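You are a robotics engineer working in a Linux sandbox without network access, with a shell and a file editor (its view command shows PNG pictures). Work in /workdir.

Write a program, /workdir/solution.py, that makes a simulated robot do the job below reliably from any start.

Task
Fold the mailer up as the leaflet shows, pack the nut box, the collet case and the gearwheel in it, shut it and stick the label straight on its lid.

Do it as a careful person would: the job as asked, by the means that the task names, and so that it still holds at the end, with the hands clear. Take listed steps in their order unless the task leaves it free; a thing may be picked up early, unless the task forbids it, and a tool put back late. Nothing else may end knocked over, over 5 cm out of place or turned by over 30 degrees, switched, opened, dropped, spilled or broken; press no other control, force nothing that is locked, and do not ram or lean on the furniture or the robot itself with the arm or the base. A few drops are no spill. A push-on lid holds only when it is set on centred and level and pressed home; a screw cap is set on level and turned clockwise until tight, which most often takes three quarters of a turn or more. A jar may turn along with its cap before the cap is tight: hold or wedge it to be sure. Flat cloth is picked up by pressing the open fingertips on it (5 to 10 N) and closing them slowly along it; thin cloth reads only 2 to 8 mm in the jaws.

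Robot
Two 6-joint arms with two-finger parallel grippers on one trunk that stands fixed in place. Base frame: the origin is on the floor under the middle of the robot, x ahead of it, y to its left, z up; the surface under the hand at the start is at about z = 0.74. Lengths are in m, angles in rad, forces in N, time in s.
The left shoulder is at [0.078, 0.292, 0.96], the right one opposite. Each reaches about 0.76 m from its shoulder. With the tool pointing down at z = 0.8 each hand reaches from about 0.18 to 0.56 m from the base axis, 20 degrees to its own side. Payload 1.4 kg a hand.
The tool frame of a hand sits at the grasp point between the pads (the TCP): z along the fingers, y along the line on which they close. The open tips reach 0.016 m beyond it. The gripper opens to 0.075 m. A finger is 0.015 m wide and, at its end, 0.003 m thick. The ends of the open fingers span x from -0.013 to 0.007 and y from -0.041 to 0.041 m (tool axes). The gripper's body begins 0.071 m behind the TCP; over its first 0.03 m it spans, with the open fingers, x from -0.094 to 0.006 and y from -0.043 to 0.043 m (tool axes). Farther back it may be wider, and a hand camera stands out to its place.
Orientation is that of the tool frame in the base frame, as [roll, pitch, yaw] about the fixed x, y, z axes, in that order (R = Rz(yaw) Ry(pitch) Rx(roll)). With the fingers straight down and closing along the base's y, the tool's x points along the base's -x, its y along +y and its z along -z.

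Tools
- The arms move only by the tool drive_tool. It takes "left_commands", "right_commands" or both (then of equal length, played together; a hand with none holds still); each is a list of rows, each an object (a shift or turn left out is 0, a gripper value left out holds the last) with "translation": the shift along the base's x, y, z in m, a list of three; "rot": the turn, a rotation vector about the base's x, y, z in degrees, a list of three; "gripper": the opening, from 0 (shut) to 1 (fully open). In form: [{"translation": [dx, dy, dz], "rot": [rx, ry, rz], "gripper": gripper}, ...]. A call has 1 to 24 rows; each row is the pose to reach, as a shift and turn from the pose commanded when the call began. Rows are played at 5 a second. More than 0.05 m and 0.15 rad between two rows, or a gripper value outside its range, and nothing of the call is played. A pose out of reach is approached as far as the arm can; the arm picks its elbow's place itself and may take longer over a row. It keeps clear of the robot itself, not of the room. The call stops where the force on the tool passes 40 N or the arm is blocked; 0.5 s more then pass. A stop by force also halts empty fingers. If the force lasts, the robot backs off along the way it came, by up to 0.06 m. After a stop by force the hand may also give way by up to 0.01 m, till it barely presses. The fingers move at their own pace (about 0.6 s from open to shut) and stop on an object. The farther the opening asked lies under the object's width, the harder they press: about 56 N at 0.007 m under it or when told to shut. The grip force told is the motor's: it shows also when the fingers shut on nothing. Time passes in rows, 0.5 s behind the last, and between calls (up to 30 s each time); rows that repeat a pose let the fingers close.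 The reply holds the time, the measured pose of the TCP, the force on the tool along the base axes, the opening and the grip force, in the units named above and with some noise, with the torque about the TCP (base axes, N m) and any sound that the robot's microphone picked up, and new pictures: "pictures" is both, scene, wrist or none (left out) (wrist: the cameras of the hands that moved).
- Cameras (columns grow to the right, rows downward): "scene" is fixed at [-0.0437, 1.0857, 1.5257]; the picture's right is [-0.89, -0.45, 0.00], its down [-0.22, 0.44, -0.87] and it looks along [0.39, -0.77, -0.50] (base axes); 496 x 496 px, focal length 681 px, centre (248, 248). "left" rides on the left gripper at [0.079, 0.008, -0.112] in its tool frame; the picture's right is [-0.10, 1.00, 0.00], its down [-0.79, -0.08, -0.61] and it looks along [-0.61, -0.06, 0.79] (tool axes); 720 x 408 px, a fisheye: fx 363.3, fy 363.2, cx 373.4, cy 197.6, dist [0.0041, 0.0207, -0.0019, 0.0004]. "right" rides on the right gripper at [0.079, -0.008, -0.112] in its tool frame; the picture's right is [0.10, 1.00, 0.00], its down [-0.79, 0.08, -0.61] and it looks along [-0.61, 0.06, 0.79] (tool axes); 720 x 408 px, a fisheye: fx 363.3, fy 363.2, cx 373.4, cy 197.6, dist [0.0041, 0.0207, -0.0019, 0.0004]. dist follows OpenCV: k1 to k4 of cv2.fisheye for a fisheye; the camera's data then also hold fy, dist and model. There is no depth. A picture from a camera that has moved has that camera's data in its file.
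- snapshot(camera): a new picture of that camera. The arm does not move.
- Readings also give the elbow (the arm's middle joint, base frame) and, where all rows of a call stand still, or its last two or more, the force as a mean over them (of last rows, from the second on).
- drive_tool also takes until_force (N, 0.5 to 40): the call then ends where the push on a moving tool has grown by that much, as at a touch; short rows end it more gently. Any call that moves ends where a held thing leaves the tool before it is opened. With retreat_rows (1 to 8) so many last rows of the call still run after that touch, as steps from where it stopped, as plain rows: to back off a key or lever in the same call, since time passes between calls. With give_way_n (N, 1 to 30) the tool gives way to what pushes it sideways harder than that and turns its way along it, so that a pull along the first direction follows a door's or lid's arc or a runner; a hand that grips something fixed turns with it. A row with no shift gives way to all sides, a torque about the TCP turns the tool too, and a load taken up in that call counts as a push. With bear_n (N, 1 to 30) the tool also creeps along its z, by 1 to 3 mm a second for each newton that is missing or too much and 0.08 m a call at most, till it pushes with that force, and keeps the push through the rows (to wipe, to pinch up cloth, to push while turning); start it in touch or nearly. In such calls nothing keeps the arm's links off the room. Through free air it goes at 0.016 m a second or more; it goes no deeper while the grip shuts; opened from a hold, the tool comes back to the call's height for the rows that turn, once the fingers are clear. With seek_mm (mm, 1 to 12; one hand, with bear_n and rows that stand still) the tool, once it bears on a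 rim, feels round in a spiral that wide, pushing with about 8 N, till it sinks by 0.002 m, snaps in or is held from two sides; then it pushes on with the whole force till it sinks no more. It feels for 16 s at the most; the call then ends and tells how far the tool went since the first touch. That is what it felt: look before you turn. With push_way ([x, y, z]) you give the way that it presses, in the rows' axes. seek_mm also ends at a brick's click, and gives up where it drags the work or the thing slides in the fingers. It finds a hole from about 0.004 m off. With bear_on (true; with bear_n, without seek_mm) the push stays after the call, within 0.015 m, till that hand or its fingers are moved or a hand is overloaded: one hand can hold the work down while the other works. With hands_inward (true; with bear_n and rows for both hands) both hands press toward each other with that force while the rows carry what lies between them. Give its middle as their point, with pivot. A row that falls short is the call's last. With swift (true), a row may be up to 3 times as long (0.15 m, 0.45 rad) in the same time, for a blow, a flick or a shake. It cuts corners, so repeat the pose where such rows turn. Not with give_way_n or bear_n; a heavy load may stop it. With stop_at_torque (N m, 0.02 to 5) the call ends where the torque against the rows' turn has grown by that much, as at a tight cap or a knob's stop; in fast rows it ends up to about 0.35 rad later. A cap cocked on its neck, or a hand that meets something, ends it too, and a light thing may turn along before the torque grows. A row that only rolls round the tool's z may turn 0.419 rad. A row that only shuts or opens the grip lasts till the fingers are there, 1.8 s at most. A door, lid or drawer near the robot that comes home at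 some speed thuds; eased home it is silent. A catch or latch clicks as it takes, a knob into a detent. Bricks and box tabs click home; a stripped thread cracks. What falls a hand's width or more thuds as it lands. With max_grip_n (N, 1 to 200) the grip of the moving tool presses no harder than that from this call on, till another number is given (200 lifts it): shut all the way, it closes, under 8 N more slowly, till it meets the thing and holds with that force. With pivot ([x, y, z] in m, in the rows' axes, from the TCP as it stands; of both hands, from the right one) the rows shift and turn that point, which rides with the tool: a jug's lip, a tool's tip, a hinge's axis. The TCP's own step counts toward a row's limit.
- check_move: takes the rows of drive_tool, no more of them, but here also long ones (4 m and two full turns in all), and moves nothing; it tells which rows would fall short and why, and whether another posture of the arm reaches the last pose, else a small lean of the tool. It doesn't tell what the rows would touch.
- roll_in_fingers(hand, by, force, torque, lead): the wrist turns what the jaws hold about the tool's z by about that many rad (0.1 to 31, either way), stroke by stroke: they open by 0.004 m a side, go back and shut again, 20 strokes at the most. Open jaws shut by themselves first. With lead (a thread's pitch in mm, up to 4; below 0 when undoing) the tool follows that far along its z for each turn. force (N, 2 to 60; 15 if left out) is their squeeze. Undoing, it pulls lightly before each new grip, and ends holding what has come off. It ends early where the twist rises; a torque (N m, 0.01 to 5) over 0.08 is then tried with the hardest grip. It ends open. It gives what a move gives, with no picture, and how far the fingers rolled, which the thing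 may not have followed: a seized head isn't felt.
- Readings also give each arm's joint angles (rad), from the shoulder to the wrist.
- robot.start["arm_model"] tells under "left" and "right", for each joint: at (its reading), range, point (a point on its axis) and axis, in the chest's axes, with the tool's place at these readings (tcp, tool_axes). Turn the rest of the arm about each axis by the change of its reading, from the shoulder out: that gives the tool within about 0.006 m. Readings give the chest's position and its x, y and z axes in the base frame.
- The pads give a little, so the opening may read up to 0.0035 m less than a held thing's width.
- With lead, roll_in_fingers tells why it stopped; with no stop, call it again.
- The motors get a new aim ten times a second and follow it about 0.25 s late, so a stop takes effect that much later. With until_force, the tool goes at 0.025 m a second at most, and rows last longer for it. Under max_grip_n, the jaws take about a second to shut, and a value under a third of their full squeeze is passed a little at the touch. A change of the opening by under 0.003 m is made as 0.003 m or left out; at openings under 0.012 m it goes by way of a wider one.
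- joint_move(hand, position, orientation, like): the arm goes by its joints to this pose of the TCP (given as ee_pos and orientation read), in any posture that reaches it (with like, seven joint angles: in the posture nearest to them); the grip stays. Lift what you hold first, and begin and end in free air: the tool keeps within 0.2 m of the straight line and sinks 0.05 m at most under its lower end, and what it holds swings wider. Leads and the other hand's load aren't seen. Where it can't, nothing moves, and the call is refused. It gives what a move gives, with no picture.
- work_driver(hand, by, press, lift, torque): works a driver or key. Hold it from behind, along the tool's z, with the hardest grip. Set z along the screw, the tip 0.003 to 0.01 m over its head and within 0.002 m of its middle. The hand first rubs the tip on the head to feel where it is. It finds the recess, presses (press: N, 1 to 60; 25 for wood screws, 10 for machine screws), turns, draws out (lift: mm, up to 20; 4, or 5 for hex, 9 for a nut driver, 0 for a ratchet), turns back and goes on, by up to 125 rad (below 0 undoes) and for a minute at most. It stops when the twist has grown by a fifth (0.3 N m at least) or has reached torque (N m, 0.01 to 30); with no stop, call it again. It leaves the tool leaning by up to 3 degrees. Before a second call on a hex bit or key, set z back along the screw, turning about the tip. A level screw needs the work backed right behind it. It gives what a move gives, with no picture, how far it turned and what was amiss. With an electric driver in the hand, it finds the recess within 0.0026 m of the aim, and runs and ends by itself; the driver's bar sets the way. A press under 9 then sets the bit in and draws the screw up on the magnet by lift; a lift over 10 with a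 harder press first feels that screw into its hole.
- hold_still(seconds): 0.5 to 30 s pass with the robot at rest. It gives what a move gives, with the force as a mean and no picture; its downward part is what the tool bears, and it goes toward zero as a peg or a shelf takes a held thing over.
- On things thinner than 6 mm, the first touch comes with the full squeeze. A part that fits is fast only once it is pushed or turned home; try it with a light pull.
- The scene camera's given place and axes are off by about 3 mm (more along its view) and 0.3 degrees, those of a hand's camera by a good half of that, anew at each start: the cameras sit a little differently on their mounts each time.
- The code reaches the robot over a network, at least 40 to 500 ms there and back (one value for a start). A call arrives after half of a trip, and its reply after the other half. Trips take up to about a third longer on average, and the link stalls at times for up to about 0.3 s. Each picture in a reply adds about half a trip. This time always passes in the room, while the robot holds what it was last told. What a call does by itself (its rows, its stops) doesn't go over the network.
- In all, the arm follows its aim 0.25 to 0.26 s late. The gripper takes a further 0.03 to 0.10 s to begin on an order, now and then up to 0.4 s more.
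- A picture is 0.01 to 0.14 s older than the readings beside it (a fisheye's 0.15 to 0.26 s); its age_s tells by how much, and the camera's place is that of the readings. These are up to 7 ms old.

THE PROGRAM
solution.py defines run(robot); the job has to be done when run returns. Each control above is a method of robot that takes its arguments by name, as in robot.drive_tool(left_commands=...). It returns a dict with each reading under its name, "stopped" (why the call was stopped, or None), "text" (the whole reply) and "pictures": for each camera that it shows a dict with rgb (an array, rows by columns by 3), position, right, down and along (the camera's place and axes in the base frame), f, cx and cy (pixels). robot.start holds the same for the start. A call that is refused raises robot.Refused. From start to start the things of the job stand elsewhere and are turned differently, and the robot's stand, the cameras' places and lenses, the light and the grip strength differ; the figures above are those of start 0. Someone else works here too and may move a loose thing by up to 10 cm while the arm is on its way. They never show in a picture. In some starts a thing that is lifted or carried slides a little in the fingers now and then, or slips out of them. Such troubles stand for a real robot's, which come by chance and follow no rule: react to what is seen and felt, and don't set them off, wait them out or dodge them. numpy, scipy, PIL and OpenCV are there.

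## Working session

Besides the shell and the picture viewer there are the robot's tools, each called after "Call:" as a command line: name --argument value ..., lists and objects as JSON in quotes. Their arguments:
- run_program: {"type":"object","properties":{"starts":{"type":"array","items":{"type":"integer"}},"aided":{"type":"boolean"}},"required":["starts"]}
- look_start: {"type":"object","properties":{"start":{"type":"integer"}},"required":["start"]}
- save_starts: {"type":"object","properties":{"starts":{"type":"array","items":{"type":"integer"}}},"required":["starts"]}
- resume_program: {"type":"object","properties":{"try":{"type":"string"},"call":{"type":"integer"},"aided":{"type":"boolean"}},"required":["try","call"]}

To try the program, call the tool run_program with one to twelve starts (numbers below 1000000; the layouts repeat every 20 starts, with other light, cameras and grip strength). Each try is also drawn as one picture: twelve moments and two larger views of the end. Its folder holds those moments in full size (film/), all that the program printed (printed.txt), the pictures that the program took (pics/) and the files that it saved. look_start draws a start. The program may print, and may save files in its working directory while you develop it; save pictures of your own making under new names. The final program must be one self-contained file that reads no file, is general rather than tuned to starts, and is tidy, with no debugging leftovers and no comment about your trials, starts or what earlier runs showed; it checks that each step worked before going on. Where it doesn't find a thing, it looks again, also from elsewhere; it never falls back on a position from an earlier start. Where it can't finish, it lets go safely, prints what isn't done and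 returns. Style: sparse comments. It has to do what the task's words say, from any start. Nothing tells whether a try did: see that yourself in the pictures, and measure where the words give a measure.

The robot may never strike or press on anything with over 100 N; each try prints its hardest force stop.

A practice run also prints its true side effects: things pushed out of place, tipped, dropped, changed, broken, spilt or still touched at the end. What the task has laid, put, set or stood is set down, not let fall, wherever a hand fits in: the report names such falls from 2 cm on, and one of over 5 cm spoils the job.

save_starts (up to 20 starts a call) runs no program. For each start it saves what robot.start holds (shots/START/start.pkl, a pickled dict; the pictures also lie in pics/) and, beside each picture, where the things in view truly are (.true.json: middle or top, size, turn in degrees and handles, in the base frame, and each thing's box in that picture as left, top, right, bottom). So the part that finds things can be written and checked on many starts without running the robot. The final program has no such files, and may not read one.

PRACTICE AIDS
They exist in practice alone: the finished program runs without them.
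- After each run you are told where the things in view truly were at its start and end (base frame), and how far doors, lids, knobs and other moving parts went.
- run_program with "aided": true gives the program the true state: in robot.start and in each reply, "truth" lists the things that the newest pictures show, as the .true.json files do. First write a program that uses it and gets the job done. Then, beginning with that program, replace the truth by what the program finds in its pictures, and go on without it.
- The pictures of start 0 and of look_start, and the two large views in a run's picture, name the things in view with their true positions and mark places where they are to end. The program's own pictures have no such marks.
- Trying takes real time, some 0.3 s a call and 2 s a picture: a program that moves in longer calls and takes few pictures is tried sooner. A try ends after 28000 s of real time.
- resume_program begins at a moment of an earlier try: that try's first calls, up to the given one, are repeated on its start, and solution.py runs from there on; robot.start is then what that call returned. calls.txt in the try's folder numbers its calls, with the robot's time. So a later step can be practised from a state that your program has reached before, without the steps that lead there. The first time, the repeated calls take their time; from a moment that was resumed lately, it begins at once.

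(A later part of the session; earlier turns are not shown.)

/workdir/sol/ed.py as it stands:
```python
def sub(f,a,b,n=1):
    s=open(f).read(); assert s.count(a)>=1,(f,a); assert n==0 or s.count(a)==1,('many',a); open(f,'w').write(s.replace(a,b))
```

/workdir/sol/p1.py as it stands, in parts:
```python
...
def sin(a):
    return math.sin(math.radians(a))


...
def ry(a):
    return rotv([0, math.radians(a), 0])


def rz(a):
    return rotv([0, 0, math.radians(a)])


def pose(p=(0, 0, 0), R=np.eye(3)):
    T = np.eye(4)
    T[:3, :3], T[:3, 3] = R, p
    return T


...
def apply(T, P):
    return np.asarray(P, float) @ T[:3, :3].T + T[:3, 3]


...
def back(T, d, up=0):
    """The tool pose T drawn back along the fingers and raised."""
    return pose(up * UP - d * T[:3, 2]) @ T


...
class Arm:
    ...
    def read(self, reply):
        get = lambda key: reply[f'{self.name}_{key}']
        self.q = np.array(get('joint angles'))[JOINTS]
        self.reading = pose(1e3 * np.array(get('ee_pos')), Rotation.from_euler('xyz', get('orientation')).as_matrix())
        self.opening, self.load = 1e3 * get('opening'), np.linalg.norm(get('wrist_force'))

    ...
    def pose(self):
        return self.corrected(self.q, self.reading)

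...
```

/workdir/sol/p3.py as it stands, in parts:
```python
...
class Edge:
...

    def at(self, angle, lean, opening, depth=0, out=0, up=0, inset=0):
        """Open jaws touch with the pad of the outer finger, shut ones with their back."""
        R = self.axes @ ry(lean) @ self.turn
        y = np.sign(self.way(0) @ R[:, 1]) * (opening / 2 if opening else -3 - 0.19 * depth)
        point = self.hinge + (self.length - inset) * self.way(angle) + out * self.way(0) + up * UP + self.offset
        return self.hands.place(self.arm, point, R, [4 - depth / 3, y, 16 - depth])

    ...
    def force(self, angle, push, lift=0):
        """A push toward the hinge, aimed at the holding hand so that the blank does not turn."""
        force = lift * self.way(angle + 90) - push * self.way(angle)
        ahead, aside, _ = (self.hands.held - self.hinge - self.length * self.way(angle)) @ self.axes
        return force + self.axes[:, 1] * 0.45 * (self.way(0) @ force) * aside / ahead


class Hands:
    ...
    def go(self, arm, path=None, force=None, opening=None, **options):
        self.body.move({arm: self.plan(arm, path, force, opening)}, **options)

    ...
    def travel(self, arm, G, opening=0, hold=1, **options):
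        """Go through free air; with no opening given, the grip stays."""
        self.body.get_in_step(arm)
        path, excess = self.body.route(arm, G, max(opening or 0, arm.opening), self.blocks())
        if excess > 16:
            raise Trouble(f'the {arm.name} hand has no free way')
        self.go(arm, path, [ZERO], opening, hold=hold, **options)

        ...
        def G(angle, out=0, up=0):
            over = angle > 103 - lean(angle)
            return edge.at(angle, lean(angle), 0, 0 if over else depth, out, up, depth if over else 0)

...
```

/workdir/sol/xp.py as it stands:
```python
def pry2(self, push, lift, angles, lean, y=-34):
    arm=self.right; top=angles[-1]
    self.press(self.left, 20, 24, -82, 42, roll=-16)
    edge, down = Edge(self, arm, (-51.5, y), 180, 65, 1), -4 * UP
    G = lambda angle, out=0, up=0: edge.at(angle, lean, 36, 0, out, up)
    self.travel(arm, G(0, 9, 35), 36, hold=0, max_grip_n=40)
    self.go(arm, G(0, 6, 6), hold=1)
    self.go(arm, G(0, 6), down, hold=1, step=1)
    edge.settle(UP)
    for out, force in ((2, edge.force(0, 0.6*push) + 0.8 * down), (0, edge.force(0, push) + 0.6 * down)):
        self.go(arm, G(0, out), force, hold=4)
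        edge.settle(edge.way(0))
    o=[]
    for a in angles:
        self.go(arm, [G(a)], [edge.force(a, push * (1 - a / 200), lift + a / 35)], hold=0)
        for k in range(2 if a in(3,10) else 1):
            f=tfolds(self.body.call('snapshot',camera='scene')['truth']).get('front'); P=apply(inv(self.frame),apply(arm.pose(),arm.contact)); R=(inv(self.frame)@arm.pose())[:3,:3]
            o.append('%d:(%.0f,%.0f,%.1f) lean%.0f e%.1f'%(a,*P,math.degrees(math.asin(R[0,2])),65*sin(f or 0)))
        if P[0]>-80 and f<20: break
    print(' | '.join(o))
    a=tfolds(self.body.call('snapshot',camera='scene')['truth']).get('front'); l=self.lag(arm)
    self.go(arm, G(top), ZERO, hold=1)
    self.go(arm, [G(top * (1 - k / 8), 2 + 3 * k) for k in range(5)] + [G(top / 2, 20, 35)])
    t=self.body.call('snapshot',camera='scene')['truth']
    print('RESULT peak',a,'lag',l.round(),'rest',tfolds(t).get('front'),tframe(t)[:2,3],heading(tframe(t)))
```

```bash
cd /workdir/sol; python3 - <<'EOF'
from ed import sub
sub('p3.py','''    def at(self, angle, lean, opening, depth=0, out=0, up=0, inset=0):
        """Open jaws touch with the pad of the outer finger, shut ones with their back."""
        R = self.axes @ ry(lean) @ self.turn
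''','''    def at(self, angle, lean, opening, depth=0, out=0, up=0, inset=0, twist=0):
        """Open jaws touch with the pad of the outer finger, shut ones with their back."""
        R = self.axes @ ry(lean) @ self.turn @ ry(-twist)
''')
s=open('xp.py').read()
s=s.replace("    o=[]\n","    o=[]\n    tw=lambda a: np.interp(a,[4,10],[0,24])\n    H=lambda a: edge.at(a,lean,36,up=-13*sin(tw(a)),twist=tw(a))\n")
s=s.replace("self.go(arm, [G(a)], [edge.force(a, push * (1 - a / 200)","self.go(arm, [H(a)], [edge.force(a, push * (1 - a / 120)").replace("2 if a in(3,10) else 1","1")
open('xp.py','w').write(s)
EOF
./xq 110_8:46 '7,1.2,[0,1,3,4.5,6,7,8,9,10,15,20,25,30,40,50],10'
```

```text
resume 110_start8 at call 46 raising the front wall
```

Call:
resume_program --try "110_start8" --call 46 --aided true

```text
start 8: the program ran to its end; ended at 175 s after 35 calls; force stops 0; side effects: spares box is still touched; picture: runs/113_start8/film.png
truly, at the start (base frame, m): mailer middle [0.376, -0.141, 0.741], turned -81.0 degrees; nut box middle [0.44, 0.167, 0.748], turned -107.0 degrees; mailer inside top [0.38, -0.14, 0.743], turned -81.0 degrees; collet case middle [0.338, 0.378, 0.748], turned -127.0 degrees; gearwheel middle [0.311, 0.197, 0.748], turned -37.0 degrees; label middle [0.51, -0.33, 0.806], turned -90.0 degrees; mailer left inner wall middle [0.346, 0.044, 0.741], turned to -0.0 degrees (shut 90.0, open 0.0); mailer left wall top middle [0.352, 0.009, 0.741], turned to -0.0 degrees (shut 90.0, open 0.0); mailer left outer wall middle [0.357, -0.026, 0.741], turned to -0.0 degrees (shut 90.0, open 0.0); red gear guard middle [0.29, -0.634, 0.765], turned -90.0 degrees; mailer left front ear middle [0.278, -0.053, 0.741],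 turned to -0.0 degrees (shut 90.0, open 0.0); mailer left back ear middle [0.441, -0.026, 0.741], turned to 0.0 degrees (shut 90.0, open 0.0); motor module middle [0.19, -0.631, 0.766], turned -90.0 degrees; leaflet middle [0.584, 0.255, 0.873], turned -90.0 degrees; mailer right inner wall middle [0.405, -0.325, 0.741], turned to -0.0 degrees (shut 90.0, open 0.0); mailer left lid wing middle [0.524, -0.02, 0.741], turned to 0.0 degrees (shut 90.0, open 0.0)
truly, at the end (base frame, m): mailer middle [0.379, -0.14, 0.741], turned -80.0 degrees; nut box middle [0.443, 0.205, 0.748], turned -73.0 degrees; mailer inside top [0.383, -0.139, 0.743], turned -80.0 degrees; collet case middle [0.338, 0.378, 0.748], turned -127.0 degrees; gearwheel middle [0.295, 0.216, 0.748], turned -47.0 degrees; label middle [0.51, -0.33, 0.806], turned -90.0 degrees; mailer back wall middle [0.462, -0.125, 0.742], turned to 0.0 degrees (shut 90.0, open 0.0); mailer left outer wall middle [0.359, -0.025, 0.742], turned to 0.0 degrees (shut 90.0, open 0.0); mailer left back ear middle [0.442, -0.024, 0.742], turned to 0.0 degrees (shut 90.0, open 0.0); mailer front wall middle [0.296, -0.154, 0.742], turned to 0.5 degrees (shut 90.0, open 0.0); mailer right front ear middle [0.315, -0.255, 0.742], turned to -0.0 degrees (shut 90.0, open 0.0); mailer left wall top middle [0.353, 0.01, 0.742], turned to -0.0 degrees (shut 90.0, open 0.0); mailer left front ear middle [0.28, -0.053, 0.742], turned to 0.0 degrees (shut 90.0, open 0.0); mailer lid middle [0.543, -0.111, 0.742], turned to -0.0 degrees (shut 90.0, open 0.0); mailer left inner wall middle [0.347, 0.044, 0.742], turned to -0.0 degrees (shut 90.0, open 0.0); mailer right back ear middle [0.478, -0.227, 0.742], turned to 0.0 degrees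 (shut 90.0, open 0.0)
truly, parts that move: mailer left inner wall turns from 90 (shut) to 0 (open) degrees: -0 at the start, -0 to -0 on the way, -0 at the end; mailer left wall top turns from 90 (shut) to 0 (open) degrees: -0 at the start, -0 to -0 on the way, -0 at the end; mailer left outer wall turns from 90 (shut) to 0 (open) degrees: -0 at the start, -0 to -0 on the way, 0 at the end; mailer left front ear turns from 90 (shut) to 0 (open) degrees: -0 at the start, -0 to -0 on the way, 0 at the end; mailer left back ear turns from 90 (shut) to 0 (open) degrees: 0 at the start, 0 to 0 on the way, 0 at the end; mailer right inner wall turns from 90 (shut) to 0 (open) degrees: -0 at the start, -0 to -0 on the way, -0 at the end; mailer left lid wing turns from 90 (shut) to 0 (open) degrees: 0 at the start, 0 to 0 on the way, 0 at the end; mailer right front ear turns from 90 (shut) to 0 (open) degrees: -0 at the start, -0 to -0 on the way, -0 at the end
from 110_start8 46
0:(-112,-28,2.6) lean11 e1.7 | 1:(-112,-28,2.8) lean11 e1.9 | 3:(-112,-29,4.3) lean11 e3.2 | 4:(-111,-28,5.4) lean11 e4.3 | 6:(-111,-29,6.7) lean10 e5.7 | 7:(-111,-29,7.1) lean10 e5.8 | 8:(-111,-29,7.2) lean10 e5.6 | 9:(-111,-29,7.8) lean9 e5.8 | 10:(-111,-29,8.1) lean9 e5.9 | 15:(-54,-24,34.7) lean19 e0.6
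RESULT peak 0.5 lag [-59. -10. -23.] rest 0.5 [ 379. -140.] 10.0
```

```bash
cd /workdir/sol; python3 - <<'EOF'
s=open('xp.py').read()
a=s.index("    G = lambda angle"); b=s.index("    self.travel(")
s=s[:a]+"""    def G(angle,out=0,up=0,twist=0,yaw=14):
        T=edge.at(angle,lean,36,0,out,up); sg=np.sign(arm.contact[1]); c=np.array([-8,sg*18,16.]); p=apply(T,c)
        R=T[:3,:3]@rz(sg*yaw)@ry(-twist); arm.contact=c
        return pose(p-R@c,R)
"""+s[b:]
s=s.replace("    tw=lambda a: np.interp(a,[4,10],[0,24])\n    H=lambda a: edge.at(a,lean,36,up=-13*sin(tw(a)),twist=tw(a))\n","    H=lambda a: G(a,0,0,np.interp(a,[4,8],[0,25]),np.interp(a,[8,11],[14,-14]))\n")
open('xp.py','w').write(s)
EOF
./xq 110_8:46 '7,1.2,[0,3,5,6,7,8,9,10,11,15,20,25,30,40,50],10,-38'
```

```text
resume 110_start8 at call 46 raising the front wall
```

Call:
resume_program --try "110_start8" --call 46 --aided true

```text
start 8: the program ran to its end; ended at 163 s after 21 calls; force stops 0; side effects: spares box is still touched; picture: runs/114_start8/film.png
truly, at the start (base frame, m): mailer middle [0.376, -0.141, 0.741], turned -81.0 degrees; nut box middle [0.44, 0.167, 0.748], turned -107.0 degrees; mailer inside top [0.38, -0.14, 0.743], turned -81.0 degrees; collet case middle [0.338, 0.378, 0.748], turned -127.0 degrees; gearwheel middle [0.311, 0.197, 0.748], turned -37.0 degrees; label middle [0.51, -0.33, 0.806], turned -90.0 degrees; mailer left inner wall middle [0.346, 0.044, 0.741], turned to -0.0 degrees (shut 90.0, open 0.0); mailer left wall top middle [0.352, 0.009, 0.741], turned to -0.0 degrees (shut 90.0, open 0.0); mailer left outer wall middle [0.357, -0.026, 0.741], turned to -0.0 degrees (shut 90.0, open 0.0); red gear guard middle [0.29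, -0.634, 0.765], turned -90.0 degrees; mailer left front ear middle [0.278, -0.053, 0.741], turned to -0.0 degrees (shut 90.0, open 0.0); mailer left back ear middle [0.441, -0.026, 0.741], turned to 0.0 degrees (shut 90.0, open 0.0); motor module middle [0.19, -0.631, 0.766], turned -90.0 degrees; leaflet middle [0.584, 0.255, 0.873], turned -90.0 degrees; mailer right inner wall middle [0.405, -0.325, 0.741], turned to -0.0 degrees (shut 90.0, open 0.0); mailer left lid wing middle [0.524, -0.02, 0.741], turned to 0.0 degrees (shut 90.0, open 0.0)
truly, at the end (base frame, m): mailer middle [0.376, -0.141, 0.741], turned -81.0 degrees; nut box middle [0.443, 0.205, 0.748], turned -73.0 degrees; mailer inside top [0.38, -0.14, 0.743], turned -81.0 degrees; collet case middle [0.338, 0.378, 0.748], turned -127.0 degrees; gearwheel middle [0.295, 0.216, 0.748], turned -47.0 degrees; label middle [0.51, -0.33, 0.806], turned -90.0 degrees; mailer back wall middle [0.459, -0.127, 0.742], turned to 0.0 degrees (shut 90.0, open 0.0); mailer left outer wall middle [0.357, -0.026, 0.741], turned to 0.0 degrees (shut 90.0, open 0.0); mailer left back ear middle [0.441, -0.026, 0.742], turned to 0.0 degrees (shut 90.0, open 0.0); mailer front wall middle [0.293, -0.154, 0.742], turned to 0.8 degrees (shut 90.0, open 0.0); mailer right front ear middle [0.311, -0.255, 0.742], turned to 0.0 degrees (shut 90.0, open 0.0); mailer left wall top middle [0.352, 0.009, 0.742], turned to -0.0 degrees (shut 90.0, open 0.0); mailer left front ear middle [0.278, -0.053, 0.742], turned to 0.0 degrees (shut 90.0, open 0.0); mailer lid middle [0.54, -0.114, 0.742], turned to -0.0 degrees (shut 90.0, open 0.0); mailer left inner wall middle [0.346, 0.044, 0.742], turned to -0.0 degrees (shut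 90.0, open 0.0); mailer right back ear middle [0.474, -0.229, 0.742], turned to 0.0 degrees (shut 90.0, open 0.0)
truly, parts that move: mailer left inner wall turns from 90 (shut) to 0 (open) degrees: -0 at the start, -0 to -0 on the way, -0 at the end; mailer left wall top turns from 90 (shut) to 0 (open) degrees: -0 at the start, -0 to -0 on the way, -0 at the end; mailer left outer wall turns from 90 (shut) to 0 (open) degrees: -0 at the start, -0 to -0 on the way, 0 at the end; mailer left front ear turns from 90 (shut) to 0 (open) degrees: -0 at the start, -0 to -0 on the way, 0 at the end; mailer left back ear turns from 90 (shut) to 0 (open) degrees: 0 at the start, 0 to 0 on the way, 0 at the end; mailer right inner wall turns from 90 (shut) to 0 (open) degrees: -0 at the start, -0 to -0 on the way, -0 at the end; mailer left lid wing turns from 90 (shut) to 0 (open) degrees: 0 at the start, 0 to 0 on the way, 0 at the end; mailer right front ear turns from 90 (shut) to 0 (open) degrees: -0 at the start, -0 to -0 on the way, 0 at the end
from 110_start8 46
0:(-114,-21,3.1) lean10 e1.6 | 3:(-114,-21,3.6) lean10 e2.5 | 5:(-56,-7,29.4) lean23 e0.9
RESULT peak 0.8 lag [-58. -19. -22.] rest 0.8 [ 376. -141.] 9.0
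```

```bash
cd /workdir/sol; ls; wc -l p*.py; cat mk; cat p4.py
```

```text
cal.pkl
dry.py
dv.py
dv0.py
e1.py
ed.py
ev.py
fv.py
mk
old
opt.py
p1.py
p2.py
p3.py
p4.py
rec.py
rp.py
rv.py
s1.py
sc.py
t0.py
t1.py
t10.py
t11.py
t12.py
t13.py
t14.py
t15.py
t2.py
t20.py
t21.py
t22.py
t23.py
t3.py
t30.py
t31.py
t32.py
t33.py
t34.py
t35.py
t36.py
t37.py
t38.py
t39.py
t4.py
t40.py
t41.py
t42.py
t43.py
t44.py
t5.py
t6.py
t7.py
t8.py
t9.py
tv.py
wrap.py
x1.py
x2.py
xp.py
xq
xx.py
  427 p1.py
  437 p2.py
  301 p3.py
  778 p4.py
 1943 total
#!/usr/bin/env python3
# mk [final] | mk KEY=VALUE ... [cp=RUN:N]
import sys,pickle,base64,glob,py_compile
src=''.join(open(f'/workdir/sol/p{i}.py').read() for i in(1,2,3,4)); O=dict(TMAX='4000',LAST='99',FIX='12',SCENE='1',FILM='()',CP='None'); extra=''
if sys.argv[1:]!=['final']:
    for a in sys.argv[1:]:
        k,v=a.split('=',1)
        if k=='cp':
            C=[]
            for w in v.split(','):
                r,n=w.split(':'); r=r if 'start' in r else r.replace('_','_start'); L=pickle.load(open(glob.glob(f'/workdir/runs/{r}/log.pkl')[0],'rb')); e=[e for e in L['acts']+([dict(cp=L['last'],n=L['calls'][-1]['n'],t=L['calls'][-1]['t'],step=L['acts'][-1]['step'],what='end')] if 'last' in L else []) if e['n']<=int(n)][-1]
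                C.append(dict(start=L['start'],cp=e['cp'],n=e['n'],step=e['step'],t=e['t'],run=r)); print('resume',r,'at call',e['n'],e['what'])
            O['CP']='pickle.loads(__import__("zlib").decompress(__import__("base64").b64decode(%r)))'%base64.b64encode(__import__('zlib').compress(pickle.dumps(C)))
        elif k=='x': extra=open(v).read()
        else: O[k]=v
    src+=open('/workdir/sol/wrap.py').read()+''.join(f'{k}={v}\n' for k,v in O.items())+extra
open('/workdir/solution.py','w').write(src); py_compile.compile('/workdir/solution.py',doraise=True)


# ---------------------------------------------------------------- the job

SIZES = {'gearwheel': (39, 39), 'nut box': (56, 36), 'collet case': (60, 38)}
BERTHS = {'gearwheel': 0, 'collet case': -44, 'nut box': 44}
LID_TOP = 68
LABEL_GRIP = np.array([-29, -19, 0])
SLIDE_POINTS = [(x, 128, 0) for x in (-85, -68, 68, 85)] + [(x, 218, 0) for x in (-30, 30)]


def room_map():
    """Distance from the flat blank and from the patches where the left hand comes down beside it."""
    taken = PANEL_MAP >= 0
    taken[300 - 50:300 + 5, 300:300 + 245] = taken[300 - 105:300 + 105, 300:300 + 150] = True
    return cv2.distanceTransform(np.uint8(~taken), cv2.DIST_L2, 5)


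ROOM = room_map()


def jaws(name, yaw):
    """The width of an item between the fingers, and the opening with which they come down."""
    width = SIZES[name][yaw % 180 == 0]
    return width, min(width + 24, 75)


def side_folds(name, outer, rolled):
    """A side's three hinges when its outer wall is raised and the inner one is rolled over by these angles."""
    top = np.interp(rolled, [0, 50, 120, 150, 180], [0, 4, 25, 50, 90])
    return {name + ' outer': outer, name + ' top': top, name + ' inner': rolled - top}


class Job(Hands):
    def __init__(self, robot):
        super().__init__(robot)
        self.start, self.packed, self.label = robot.start, [], 'on the dispenser'
        self.width = self.nudges = 0
        self.taken_at = None

    def steps(self):
        """Each step as (what it is, test that it is done, action, most actions)."""
        at_least = lambda hinge, angle: lambda: self.folds[hinge] >= angle
        yield 'finding the things', self.knows_bench, self.survey, 3
        yield 'clearing the bench for the blank', lambda: not self.in_the_way(), self.clear_bench, 7
        yield 'raising the front wall', at_least('front', 70), self.raise_front, 10
        yield 'raising the back wall', at_least('back', 70), self.raise_back, 10
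        for arm in (self.right, self.left):
            for wall in ('back', 'front'):
                ear = f'{arm.name} {wall} ear'
                yield f'folding the {ear} in', at_least(ear, 68), partial(self.fold_ear, arm, wall), 5
            yield (f'folding the {arm.name} side', lambda: arm.name + ' outer' in self.latched,
                   partial(self.fold_side, arm), 18)
        for name in BERTHS:
            yield f'packing the {name}', lambda: name in self.packed, partial(self.pack, name), 6
        yield 'folding the flap', at_least('flap', 57), self.fold_flap, 4
        for arm in self.arms:
            yield f'folding the {arm.name} wing', at_least(arm.name + ' wing', 80), partial(self.fold_wing, arm), 4
        yield 'shutting the lid', at_least('lid', 85), self.shut_lid, 4
        yield 'sticking the label on', lambda: self.label == 'stuck', self.stick_label, 5
        yield 'pressing the lid home', at_least('lid', 85), self.shut_lid, 3

    def achieve(self, done, action, most):
        self.failures = 0
        for _ in range(most):
            if done():
                return True
            try:
                action()
            except Trouble:
                self.failures += 1
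                self.start_afresh()
        return done()

    def start_afresh(self):
        self.put_back()
        self.back_off()
        self.eye.unsettle(10, 5, 4)
        for arm in [self.left] if self.label == 'in the hand' else [self.right, self.left]:
            try:
                self.stand_by(arm.other)
                if self.knows_bench():
                    self.look(arm, first=1)
            except Trouble:
                self.back_off()

    # Finding things and making room

    def knows_bench(self):
        return self.bench is not None and len(self.loose) + len(self.packed) == len(ITEMS)

    def note_things(self, view):
        for name in ITEMS:
            found = None if name in self.packed else find_thing(view, name, TABLE, partial(self.may_lie, name))
            if found is not None:
                self.loose[name] = found
        if view.arm is self.right:
            found = find_thing(view, 'label', TABLE + LABEL_HEIGHT, lambda p: -400 < p[1] - self.frame[1, 3] < -80)
            if found is not None:
                self.bench = on_table(*found[:2, 3])

    def may_lie(self, name, point):
        """On the bench; the pale collets in their case are not the gearwheel."""
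        case = self.loose.get('collet case') if name == 'gearwheel' else None
        return (150 < point[0] < 640 and -100 < point[1] - self.frame[1, 3] < 750
                and (case is None or math.dist(case[:2, 3], point[:2]) > 30))

    def survey(self):
        """Find the blank, the items and the label, and learn from the pictures how the arms truly stand."""
        for arm in (self.right, self.left):
            view = self.snap(arm)
            if arm.opening > 70:
                self.eye.check_mount(view)
            if self.see(view, flat=True):
                self.note_things(view)
        for arm in (self.right, self.left):
            self.stand_by(arm.other)
            for x, y, z, yaw, pitch in ((-60, 150, 220, -10, 10), (-30, 120, 150, 70, 15), (-70, 40, 110, 20, 15)):
                centre = np.clip(self.frame[:2, 3], (340, -200), (440, 100))
                G = pose([*centre + (x, arm.side * y), TABLE + z], pitched(-arm.side * yaw, pitch))
                if self.tightness(arm, [G], 0, self.blocks()) <= 0:
                    self.travel(arm, G, hold=2)
                    view = self.snap(arm)
                    if self.see(view, flat=True):
                        self.note_things(view)
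        self.stand_by(self.left)
        for y in (-200, -320, -100):
            if self.bench is None:
                self.travel(self.right, pose([320, self.frame[1, 3] + y, 1000], pitched(0, 25)), hold=2)
                self.note_things(self.snap(self.right))
        self.stand_by(self.right)
        for name in ITEMS:
            if name not in self.loose:
                self.find_item(name)

    def find_item(self, name):
        """Look where it was last seen, then all over the left half of the bench."""
        last = self.loose.pop(name, None)
        spots = [] if last is None else [(last[:3, 3], 220)]
        spots += [([x, self.frame[1, 3] + y, TABLE], 330) for x in (300, 420) for y in (280, 460, 130)]
        spots += [(self.frame[:3, 3], 260)]
        for point, distance in spots:
            view = self.look_at(self.left, point, distance)
            if view is not None:
                self.note_things(view)
            if name in self.loose:
                return self.loose[name]
        raise Trouble(f'the {name} is not to be seen')

    def spot(self, stage):
        """Where the mailer has to stand, between the robot's body, the wall, the dispenser and the leaflet."""
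        x, y = self.bench[:2, 3]
        ahead, aside = {'front': ((346, 370, 388, 438), (222, 222, 222, 212)),
                        'back': ((304, 304, 315, 360), (227, 227, 235, 235)),
                        'right': ((358, 372, 380, 380), (305, 265, 245, 235)),
                        'left': ((356, 370, 375, 380), (138, 156, 215, 235)),
                        'lid': ((376, 383, 383, 383), (165, 210, 220, 235))}[stage]
        depths = 460, 510, 560, 610
        return on_table(np.interp(x, depths, ahead), y + np.interp(x, depths, aside))

    def room_for(self, name, T):
        """How far an item at this pose stays from everywhere the blank is going to be."""
        stops = [self.frame] + [self.spot(stage) for stage in ('front', 'back', 'right', 'left')]
        frames = [between(a, b, u) for a, b in zip(stops, stops[1:]) for u in np.linspace(0, 1, 6)]
        P = np.vstack([apply(inv(frame) @ T, SHAPES[name]) for frame in frames])
        return ROOM[tuple(np.clip(P[:, :2] + 300, 0, 599).astype(int).T)].min()

    def in_the_way(self):
        return sorted((name for name, T in self.loose.items() if self.room_for(name, T) < 12),
                      key=lambda name: -self.loose[name][1, 3])

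    def clear_bench(self):
        name = self.in_the_way()[0]
        self.stand_by(self.right)
        self.find_item(name)
        self.park(name)

    def grasp_pose(self, T, yaw, pitch):
        R = pitched(heading(T) + yaw, pitch)
        return pose(T[:3, 3] + (3 + 9 * sin(abs(pitch))) * UP - R @ TIP, R)

    def can_grasp(self, name, T, yaw, pitch):
        G = self.grasp_pose(T, yaw, pitch)
        return self.tightness(self.left, [G, back(G, 0, 45)], jaws(name, yaw)[1], self.blocks(6, ('table', name))) <= 0

    def grasps(self, name, T, pitches, yaws=(0, 180)):
        """The turns and pitches with which the left hand can take an item at this pose."""
        yaws = sorted(range(0, 360, 20) if name == 'gearwheel' else yaws, key=lambda a: -cos(heading(T) + a + 55))
        return ((yaw, pitch) for pitch in pitches for yaw in yaws if self.can_grasp(name, T, yaw, pitch))

    def pick(self, name, yaw, pitch):
        arm, T = self.left, self.loose[name]
        self.travel(arm, back(self.grasp_pose(T, yaw, pitch), 0, 45), jaws(name, yaw)[1], hold=2, max_grip_n=20)
        again = find_thing(self.snap(arm), name, TABLE, partial(self.may_lie, name))
        if again is None:
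            raise Trouble(f'the {name} is no longer there')
        again = min(again, again @ pose(ZERO, rz(180)), key=lambda found: gap(found, T)[1])
        if max(gap(again, T)) > 15:
            raise Trouble(f'the {name} has been moved')
        G = self.grasp_pose(again, yaw, pitch)
        self.go(arm, [back(G, 0, 25), G], hold=2, step=8)
        self.go(arm, opening=0, hold=6)
        self.width = jaws(name, yaw)[0]
        self.check_grip(name)
        self.taken_at = G
        self.go(arm, back(G, 0, 35), step=12)
        self.check_grip(name)

    def check_grip(self, name):
        if not (14 if name == 'gearwheel' else self.width - 7) < self.left.opening < self.width + 4:
            raise Trouble(f'the {name} is not in the fingers')

    def set_down(self, G):
        arm = self.left
        self.travel(arm, back(G, 0, 35), None, step=20)
        self.go(arm, G, hold=2, step=8)
        self.go(arm, opening=max(arm.opening, self.width) + 16, hold=3)
        self.taken_at = None
        self.go(arm, back(G, 0, 50))

    def put_back(self):
        """An item that is still in the fingers goes back to where it came from."""
        arm, G, self.taken_at = self.left, self.taken_at, None
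        if G is not None and arm.opening > 12:
            with suppress(Trouble):
                self.go(arm, back(arm.goal, 0, max(0, TABLE + 110 - arm.goal[2, 3])), [ZERO], step=12)
                self.set_down(G)

    def park(self, name):
        """Put an item on the nearest free spot, turned so that it can be packed from there."""
        T = self.loose[name]
        x, y = self.bench[:2, 3]
        spots = [on_table(a, b, turn) for a in np.arange(max(x + BENCH_EDGE + 50, 250), x - 75, 25)
                 for b in np.arange(y + 440, y + 730, 20) for turn in (-70, -40)]
        others = [other[:3, 3] for key, other in self.loose.items() if key != name]
        spots = [S for S in spots if cdist([S[:3, 3]], others or [ZERO]).min() > 75
                 and (self.latched or self.room_for(name, S) > 25)]
        spots.sort(key=lambda S: gap(S, T)[0])
        pitches = 15, 0, 30, -15
        yaw, pitch = next(chain(self.grasps(name, T, pitches), self.grasps(name, T, pitches, (90, 270)), [(None, 0)]))
        turn = 0 if yaw is None or name == 'gearwheel' else yaw % 180
        target = next((S for S in spots if self.can_grasp(name, S, 0, 35) and self.can_grasp(name, S, turn, pitch)), None)
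        if target is None or yaw is None:
            raise Trouble(f'there is no room to move the {name}')
        self.pick(name, yaw, pitch)
        self.set_down(self.grasp_pose(target, turn, pitch))
        self.loose[name] = target
        self.find_item(name)

    # Moving the mailer

    def bring_to(self, stage):
        spot = self.spot(stage)
        low, high = (-8, -10, -5), (8, 12, 5)
        if stage == 'front' and not self.failures:
            low, high = ((-4, -45, -12), (60, 45, 12)) if spot[0, 3] < 410 else ((-4, -30, -5), (15, 15, 12))
        for slack in (1.3, 1, 1, 1.3, 2):
            off = inv(spot) @ self.frame
            off = np.array([off[0, 3], off[1, 3], heading(off)]) / slack
            if (low < off).all() and (off < high).all():
                return
            self.release()
            if self.folds['front'] < 55:
                arm = self.slide(spot @ pose([6, 0, 0]))
            else:
                arm = self.left if self.folds['right inner'] > 15 and not self.latched else self.right
                self.stand_by(arm.other)
                self.hold_front(arm, spot)
                self.release()
            self.look(arm)
        raise Trouble('the mailer cannot be brought to its place')

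    def slide(self, spot):
        """Take the flat blank lightly between the fingertips of both hands and slide it."""
        def G(arm, frame, point, out=0, up=0):
            pitch = np.interp(apply(frame, point)[0], [280, 520], [0, 26])
            edge = Edge(self, arm, (point[0], 0), arm.side * 90, abs(point[1]), pitch)
< truncated lines 363-566 >
...G(94)], (-1.5 * end, 0, 0), hold=3, step=6)
        self.go(arm, [G(start, 12), beside], [ZERO])
        self.eye.expect(wall, 82, 8)

    def fold_side(self, arm):
        """One action toward a latched side: crease the inner wall, then the outer one, then roll it over."""
        self.hold_for(arm)
        name, s = arm.name, arm.side
        outer, inner = self.folds[name + ' outer'], self.folds[name + ' inner'] + self.folds[name + ' top']
        slanting = [wall for wall in ('back', 'front') if self.folds[wall] < (80 if inner < 8 or outer >= 36 else 68)]
        if slanting and self.nudges < 2 + (outer >= 36) + self.failures:
            self.nudges += 1
            for wall in slanting:
                self.stand_wall(arm, wall)
        elif inner < 8:
            self.eye.expect(name + ' inner', 20, 12)
            self.pry(arm, (-33, s * 153.5), s * 90, 64.6, 50, 8)
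        elif inner < 84 and outer < 8:
            self.eye.expect(name + ' inner', 88, 28)
            self.eye.expect(name + ' top', 5, 2)
            self.swing(arm, (-25, s * 155.1), 63, inner + 1, 170, lambda a: np.interp(a, [90, 150], [25, 10]), 1.2, 18, 6)
        elif outer < 8:
            self.eye.expect(name + ' outer', 20, 12)
            self.swing(arm, (-28, s * 83.2), 72.5, 1, 52, lambda a: 18, 2.5, 22, 2)
        elif outer < 36:
            self.eye.expect(name + ' outer', 50, 14)
            self.swing(arm, (-28, s * 83.2), 72.5, outer + 1, 92, lambda a: 25, 2.5, 24, 6)
        else:
            self.eye.expect(name + ' outer', 55, 14)
            self.eye.expect(name + ' inner', 92, 10)
            self.eye.expect(name + ' top', 15, 12)
            self.roll_over(arm, outer, min(inner, 102))
            self.latch(arm)
        self.look(arm, name + ' outer', name + ' inner')

    def roll_over(self, arm, outer, rolled):
        """Straddle the side with the open fingers, stand it up and roll the inner wall down."""
        name, s = arm.name, arm.side

        def station(outer, rolled, roll=None, opening=None):
            T = unfold(pose(), side_folds(name, outer, rolled))
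            inside, outside = apply(T[name + ' inner'], [8, s * 197, 0]), apply(T[name + ' outer'], [8, s * 131, 0])
            _, y, z = inside - [*outside[:2], min(outside[2], inside[2])]
            roll, opening = roll or math.degrees(math.atan2(z, abs(y))), opening or math.hypot(y, z)
            return self.place(arm, inside + 3 * abs(cos(outer + rolled)) * UP, rx(-s * roll) @ pitched(0, 33),
                              [-3, -s * opening / 2, 16]), opening

        G = station(outer, rolled, 37, 72)[0]
        self.travel(arm, back(G, 45, 20), 72, hold=0, max_grip_n=14)
        self.go(arm, back(G, 12), hold=1)
        for stations, force in (([(outer, rolled, 37, 72), (outer + 5, rolled + 2)], (0, 0, -0.5)),
                                ([(70, rolled), (90, rolled)], (0, -s * 1.2, -0.5)),
                                ([(90, 130)], (0, -s * 0.7, -1)), ([(90, 150)], (0, 0, -0.5))):
            poses, openings = zip(*(station(*values) for values in stations))
            self.go(arm, [arm.goal, *poses], force, [arm.opening, *openings], hold=2, step=5, turn=5)
            if np.linalg.norm(self.lag(arm)) > 18 or arm.opening > openings[-1] + 9:
                raise Trouble('the inner wall does not go down')

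    def latch(self, arm):
        """Press the ridge with the gripper's rail, the wall just enclosed by the fingers, till its tab clicks home."""
        s, clicks = arm.side, self.body.clicks
        G = lambda z, y=82, pitch=42: self.place(arm, [-24, s * y, z], pitched(0, pitch), RAIL)
        self.go(arm, self.place(arm, [4, s * 76, 40], pitched(0, 38), [4, 0, 16]), ZERO, 30, hold=1)
        self.go(arm, G(79, 80), hold=1, step=6)
        self.go(arm, G(71), -4 * UP, 21, step=1, hold=1)
        if arm.opening > 30:
            raise Trouble('the wall is not between the fingers')
        for opening in (9.9, 9 if self.failures % 2 == 0 else 11):
            self.go(arm, G(70), (2, 0, -13), 18, hold=4, max_grip_n=200)
            self.go(arm, opening=opening, hold=5)
            for force in (22, 25, 28, 31):
                if self.body.clicks == clicks and arm.load < 31:
                    self.go(arm, G(70), (force / 5, 0, -force), hold=4)
                    self.go(arm, [G(70, pitch=46), G(70)], hold=2, turn=0.7)  # rocking frees the pads' friction
            if self.body.clicks > clicks:
                self.latched += [f'{arm.name} {part}' for part in ('outer', 'top', 'inner')]
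                for hinge in ('front', 'back', arm.name + ' front ear', arm.name + ' back ear'):
                    self.eye.expect(hinge, 89, 1.5)
                self.go(arm, opening=15, hold=5)
                break
        self.go(arm, G(76), ZERO, hold=3)
        self.go(arm, opening=30, hold=3, max_grip_n=20)
        self.go(arm, [G(100), back(G(110), 40)])
        if self.body.clicks == clicks:
            raise Trouble('the tab does not click home')

    # Packing, shutting and labelling

    def pack(self, name):
        arm, y, s = self.left, BERTHS[name], np.sign(BERTHS[name])
        self.release()
        self.bring_to('lid')
        self.stand_by(self.right)
        T = self.find_item(name)
        if (np.abs(apply(inv(self.frame), T[:3, 3])[:2]) < (45, 70)).all():
            return self.count_packed(name)
        grasp = next(self.grasps(name, T, [35]), None)
        if grasp is None:
            return self.park(name)
        self.pick(name, *grasp)
        G = lambda x, z, inward=0: self.tip_at(arm, x, y - s * inward, z, -8 * s, 35, 12 * s)
        self.travel(arm, self.tip_at(arm, -25, 150, 125, 0, 35), None, hold=0, step=25)
        self.go(arm, [G(-20, 110), G(-10, 85)], step=25)
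        self.check_grip(name)
        self.go(arm, [G(-1, 60), G(-1, 14), G(-1, 11, 5)], hold=2, step=12)
        self.check_grip(name)
        if self.lag(arm)[2] < -26:
            raise Trouble(f'the {name} does not go down')
        self.go(arm, opening=arm.opening + 9, hold=3)
        self.count_packed(name)
        self.go(arm, [G(-1, 60, 5), G(-10, 85), G(-20, 110)], step=25)
        self.look(arm)

    def count_packed(self, name):
        self.packed.append(name)
        self.taken_at = None
        del self.loose[name]

    def fold_flap(self):
        """Crease the flap only so far that it still springs against the front wall: that keeps the lid shut."""
        self.bring_to('lid')
        arm, clamp = self.right, self.tip_at(self.left, 50, 58, 116, -90, 56)
        self.release()
        self.travel(self.left, back(clamp, 85), 50, hold=0, max_grip_n=24)
        self.go(self.left, clamp, hold=2, step=15)
        self.pinch(self.left, 24)
        self.go(self.left, clamp, -8 * UP, hold=3)
        self.take_hold(self.left, (50, 58))

        def path(angle, gap=0):
            yaw = np.interp(angle, [0, 90], [5, 25])
            R = leaning(arm.side, yaw, yaw, np.interp(angle, [0, 60, 110, 150], [30, 26, 36, 52]))
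            return self.touch(arm, 'flap', np.interp(angle, [0, 40, 90], [257.5, 263.5, 265.5]), 0, R,
                              {'flap': angle, 'lid': 1}, gap)

        start = self.folds['flap']
        self.expect(flap=(66, 20), lid=(2, 5), left_wing=(0, 5))
        self.fold_in(arm, path, start, 121, 1.8, 4, (0, 0, 40), (-80, -30, 0), braced=True)
        self.release()
        self.look(arm, 'flap', 'lid', first=1)

    def fold_wing(self, arm):
        wing, s = arm.name + ' wing', arm.side
        self.release()
        self.stand_by(arm)
        self.hold_front(arm.other, self.spot('lid'))
        self.look(arm, 'lid', wing)

        def path(angle, gap=0):
            toward = np.interp(angle, [0, 60, 100, 145], [88, 82, 65, 45])
            R = leaning(s, toward - np.interp(angle, [0, 80], [30, 75]), toward, np.interp(angle, [0, 70, 130], [48, 60, 66]))
            folds = {wing: angle, 'lid': np.interp(angle, [0, 20, 90, 130], [self.folds['lid'], 4, 3, -2])}
            return self.touch(arm, wing, np.interp(angle, [0, 60], [158.5, 147.5]), s * 109.5, R, folds, gap)

        start = self.folds[wing]
        self.eye.expect(wing, 92, 30)
        self.expect(lid=(1, 4))
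        self.fold_in(arm, path, start, 162, 2.2, 6, (0, s * 60, 30), (-30, s * 60, 30))
        self.look(arm, wing)

    def shut_lid(self):
        self.release()
        if self.folds['lid'] < 20:
            self.bring_to('lid')
        self.stand_by(self.right)
        tucked = self.folds['lid'] > 64 and self.folds['flap'] > 85
        if tucked:
            self.travel(self.left, self.tip_at(self.left, -30, 0, 125, -28, 30), max_grip_n=20)
        else:
            self.tuck(self.left, self.right)
        self.expect(lid=(82, 20), flap=(90, 12))
        self.press_lid(self.left, -35, 0, 10, 6, -28)
        self.look(self.right, 'lid', first=1)

    def tuck(self, arm, guide):
        """One hand draws the lid down by its ridge while the other guides the flap behind the front wall."""
        start, flap = self.folds['lid'], min(self.folds['flap'], 95)

        def ridge(lid, up=0):
            yaw = np.interp(lid, [10, 40], [35, 56])
            point = apply(unfold(pose(), {'back': 89, 'lid': lid})['lid'], [217, 18, 0]) + up * UP
            return self.place(arm, point, leaning(1, yaw, yaw, np.interp(lid, [0, 30, 50, 70], [66, 64, 62, 60])), [4, 0, -6])

        def nose(lid, angle, gap=0):
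            R = leaning(-1, 62, 62, np.interp(lid + angle, [125, 165], [54, 60]))
            return self.touch(guide, 'flap', np.interp(lid, [50, 64], [261.5, 249.5]), -24, R, {'lid': lid, 'flap': angle}, gap)

        self.expect(lid=(50, 25), flap=(80, 15))
        self.travel(arm, ridge(start, 35), hold=0, max_grip_n=20)
        self.go(arm, ridge(start, 15), hold=1)
        angles = [start] + [a for a in (3, 6, 10, 15, 20, 25, 30, 35, 40, 46) if a > start]
        self.go(arm, [ridge(a) for a in angles], [(3.1 - a / 55) * np.array([-sin(18), 0, -cos(18)]) for a in angles],
                step=4, hold=1)
        self.folds['lid'] = 46
        G = nose(46, flap, 10)[0]
        self.travel(guide, self.shifted(G, -30, -50, 20), hold=0, max_grip_n=20)
        self.go(guide, G, hold=1)
        for stations in ([(46, a) for a in np.linspace(flap, 119, 6)], [(50, 118), (54, 116), (58, 114), (62, 112), (66, 111)]):
            poses, ways = zip(*(nose(*station) for station in stations))
            pushes = [(0.7 + (angle - flap) / 27) * way for (_, angle), way in zip(stations, ways)]
            self.body.move({arm: self.plan(arm, [ridge(lid) for lid, _ in stations], [(-1.1, 0, -1.8)]),
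                            guide: self.plan(guide, list(poses), pushes)}, step=3, hold=2)
        self.go(guide, self.shifted(guide.goal, -40, -50, 20), [ZERO])
        self.go(arm, [ridge(72), ridge(78)], -3 * UP, step=4, hold=1)
        self.go(arm, ridge(78, 15), [ZERO], hold=1)
        self.go(arm, self.tip_at(arm, -35, 0, 115, -28, 30))

    def press_lid(self, arm, x, y, force, seconds, yaw, stay=False):
        G = lambda z: self.tip_at(arm, x, y, LID_TOP + z, yaw, 30)
        self.go(arm, G(28))
        self.go(arm, G(0), -3 * UP, step=3, hold=1)
        if self.lag(arm)[2] < -9:
            raise Trouble('the lid does not go down')
        self.go(arm, G(0), -force * UP, hold=3)
        self.body.wait(seconds)
        if not stay:
            self.go(arm, G(35), [ZERO])

    def find_label(self, arm, point, height):
        """The label's pose near this point, with its length pointing away from the robot."""
        for nth in range(3):
            view = self.look_at(arm, [*point[:2], height], 230, nth)
            found = view and find_thing(view, 'label', height, lambda p: math.dist(p[:2], point[:2]) < 120)
            if found is not None:
                return pose(found[:3, 3], rz((heading(found) + 90) % 180 - 90))
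        return None

    def stick_label(self):
        self.release()
        if self.label == 'on the dispenser':
            self.peel_label(self.right)
        if self.label == 'in the hand':
            self.lay_label(self.right, self.left)
        self.smooth_label(self.left)

    def peel_label(self, arm):
        """Pinch the corner that stands out over the dispenser and draw the label off."""
        self.stand_by(arm.other)
        label = self.find_label(arm, self.bench[:3, 3], TABLE + LABEL_HEIGHT)
        if label is None:
            raise Trouble('the label is not to be seen')
        R = rz(65) @ ry(-72) @ rz(-90) @ DOWN
        grip = pose(LABEL_GRIP - R @ TIP, R)
        arm.contact = TIP
        self.travel(arm, back(label @ grip, 45), 30, max_grip_n=20)
        self.go(arm, label @ grip, hold=2, step=10)
        self.go(arm, opening=0, hold=5)
        self.label = 'in the hand'
        self.go(arm, [label @ pose(shift) @ grip for shift in ((-5, 0, 12), (-12, 0, 30), (-50, 0, 50))], step=4)

    def lay_label(self, arm, helper):
        """Hold the label over the lid, let the other hand press its free end down, then slip out from under it."""
        self.look(helper, 'lid', first=1)
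        R = rz(62) @ ry(-74) @ rz(-90) @ DOWN
        G = lambda z, x=0, y=0: self.place(arm, LABEL_GRIP + [x, y, LID_TOP + z], R)
        self.travel(arm, G(70, 20, -60), None, hold=0, step=20)
        self.go(arm, G(55, 4, 2), hold=2, step=20)
        self.snap(helper)
        self.go(arm, [G(35, 4, 2), G(20, 1.3, 0.7), G(8), G(4)], hold=1, step=3)
        self.snap(helper)
        self.travel(helper, self.tip_at(helper, 25, 10, LID_TOP + 45, -60, 30), hold=0)
        self.press_lid(helper, 25, 10, 7, 0.5, -60)
        self.press_lid(helper, -5, 12, 7, 0.5, -60, stay=True)
        self.go(arm, opening=12, hold=3)
        self.label = 'on the lid'
        self.go(arm, [G(10), G(10, -5, -40)], step=2)
        self.go(arm, G(60, -10, -80))
        self.go(helper, back(helper.goal, 0, 35), [ZERO])

    def smooth_label(self, arm):
        self.stand_by(arm.other)
        self.travel(arm, self.tip_at(arm, -32, -20, LID_TOP + 45, -45, 30), hold=0)
        for x, y in ((-32, -20), (-34, 14), (0, -15), (30, -18)):
            self.press_lid(arm, x, y, 7, 0.5, -45)
        self.expect(lid=(88, 6))
        self.look(arm, 'lid')
        if self.find_label(arm, self.frame[:3, 3], TABLE + LID_TOP) is None:
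            raise Trouble('the label is not on the lid')
        self.label = 'stuck'

    def finish(self):
        self.back_off()
        for arm in self.arms:
            self.stand_by(arm)


def run(robot):
    job = Job(robot)
    try:
        for what, done, action, most in job.steps():
            if not job.achieve(done, action, most):
                print(f'Not done: {what}, and all that follows.')
                break
        else:
            print('The mailer is folded, packed, shut and labelled.')
        job.finish()
    except Trouble as trouble:
        print('Stopped:', trouble)
```

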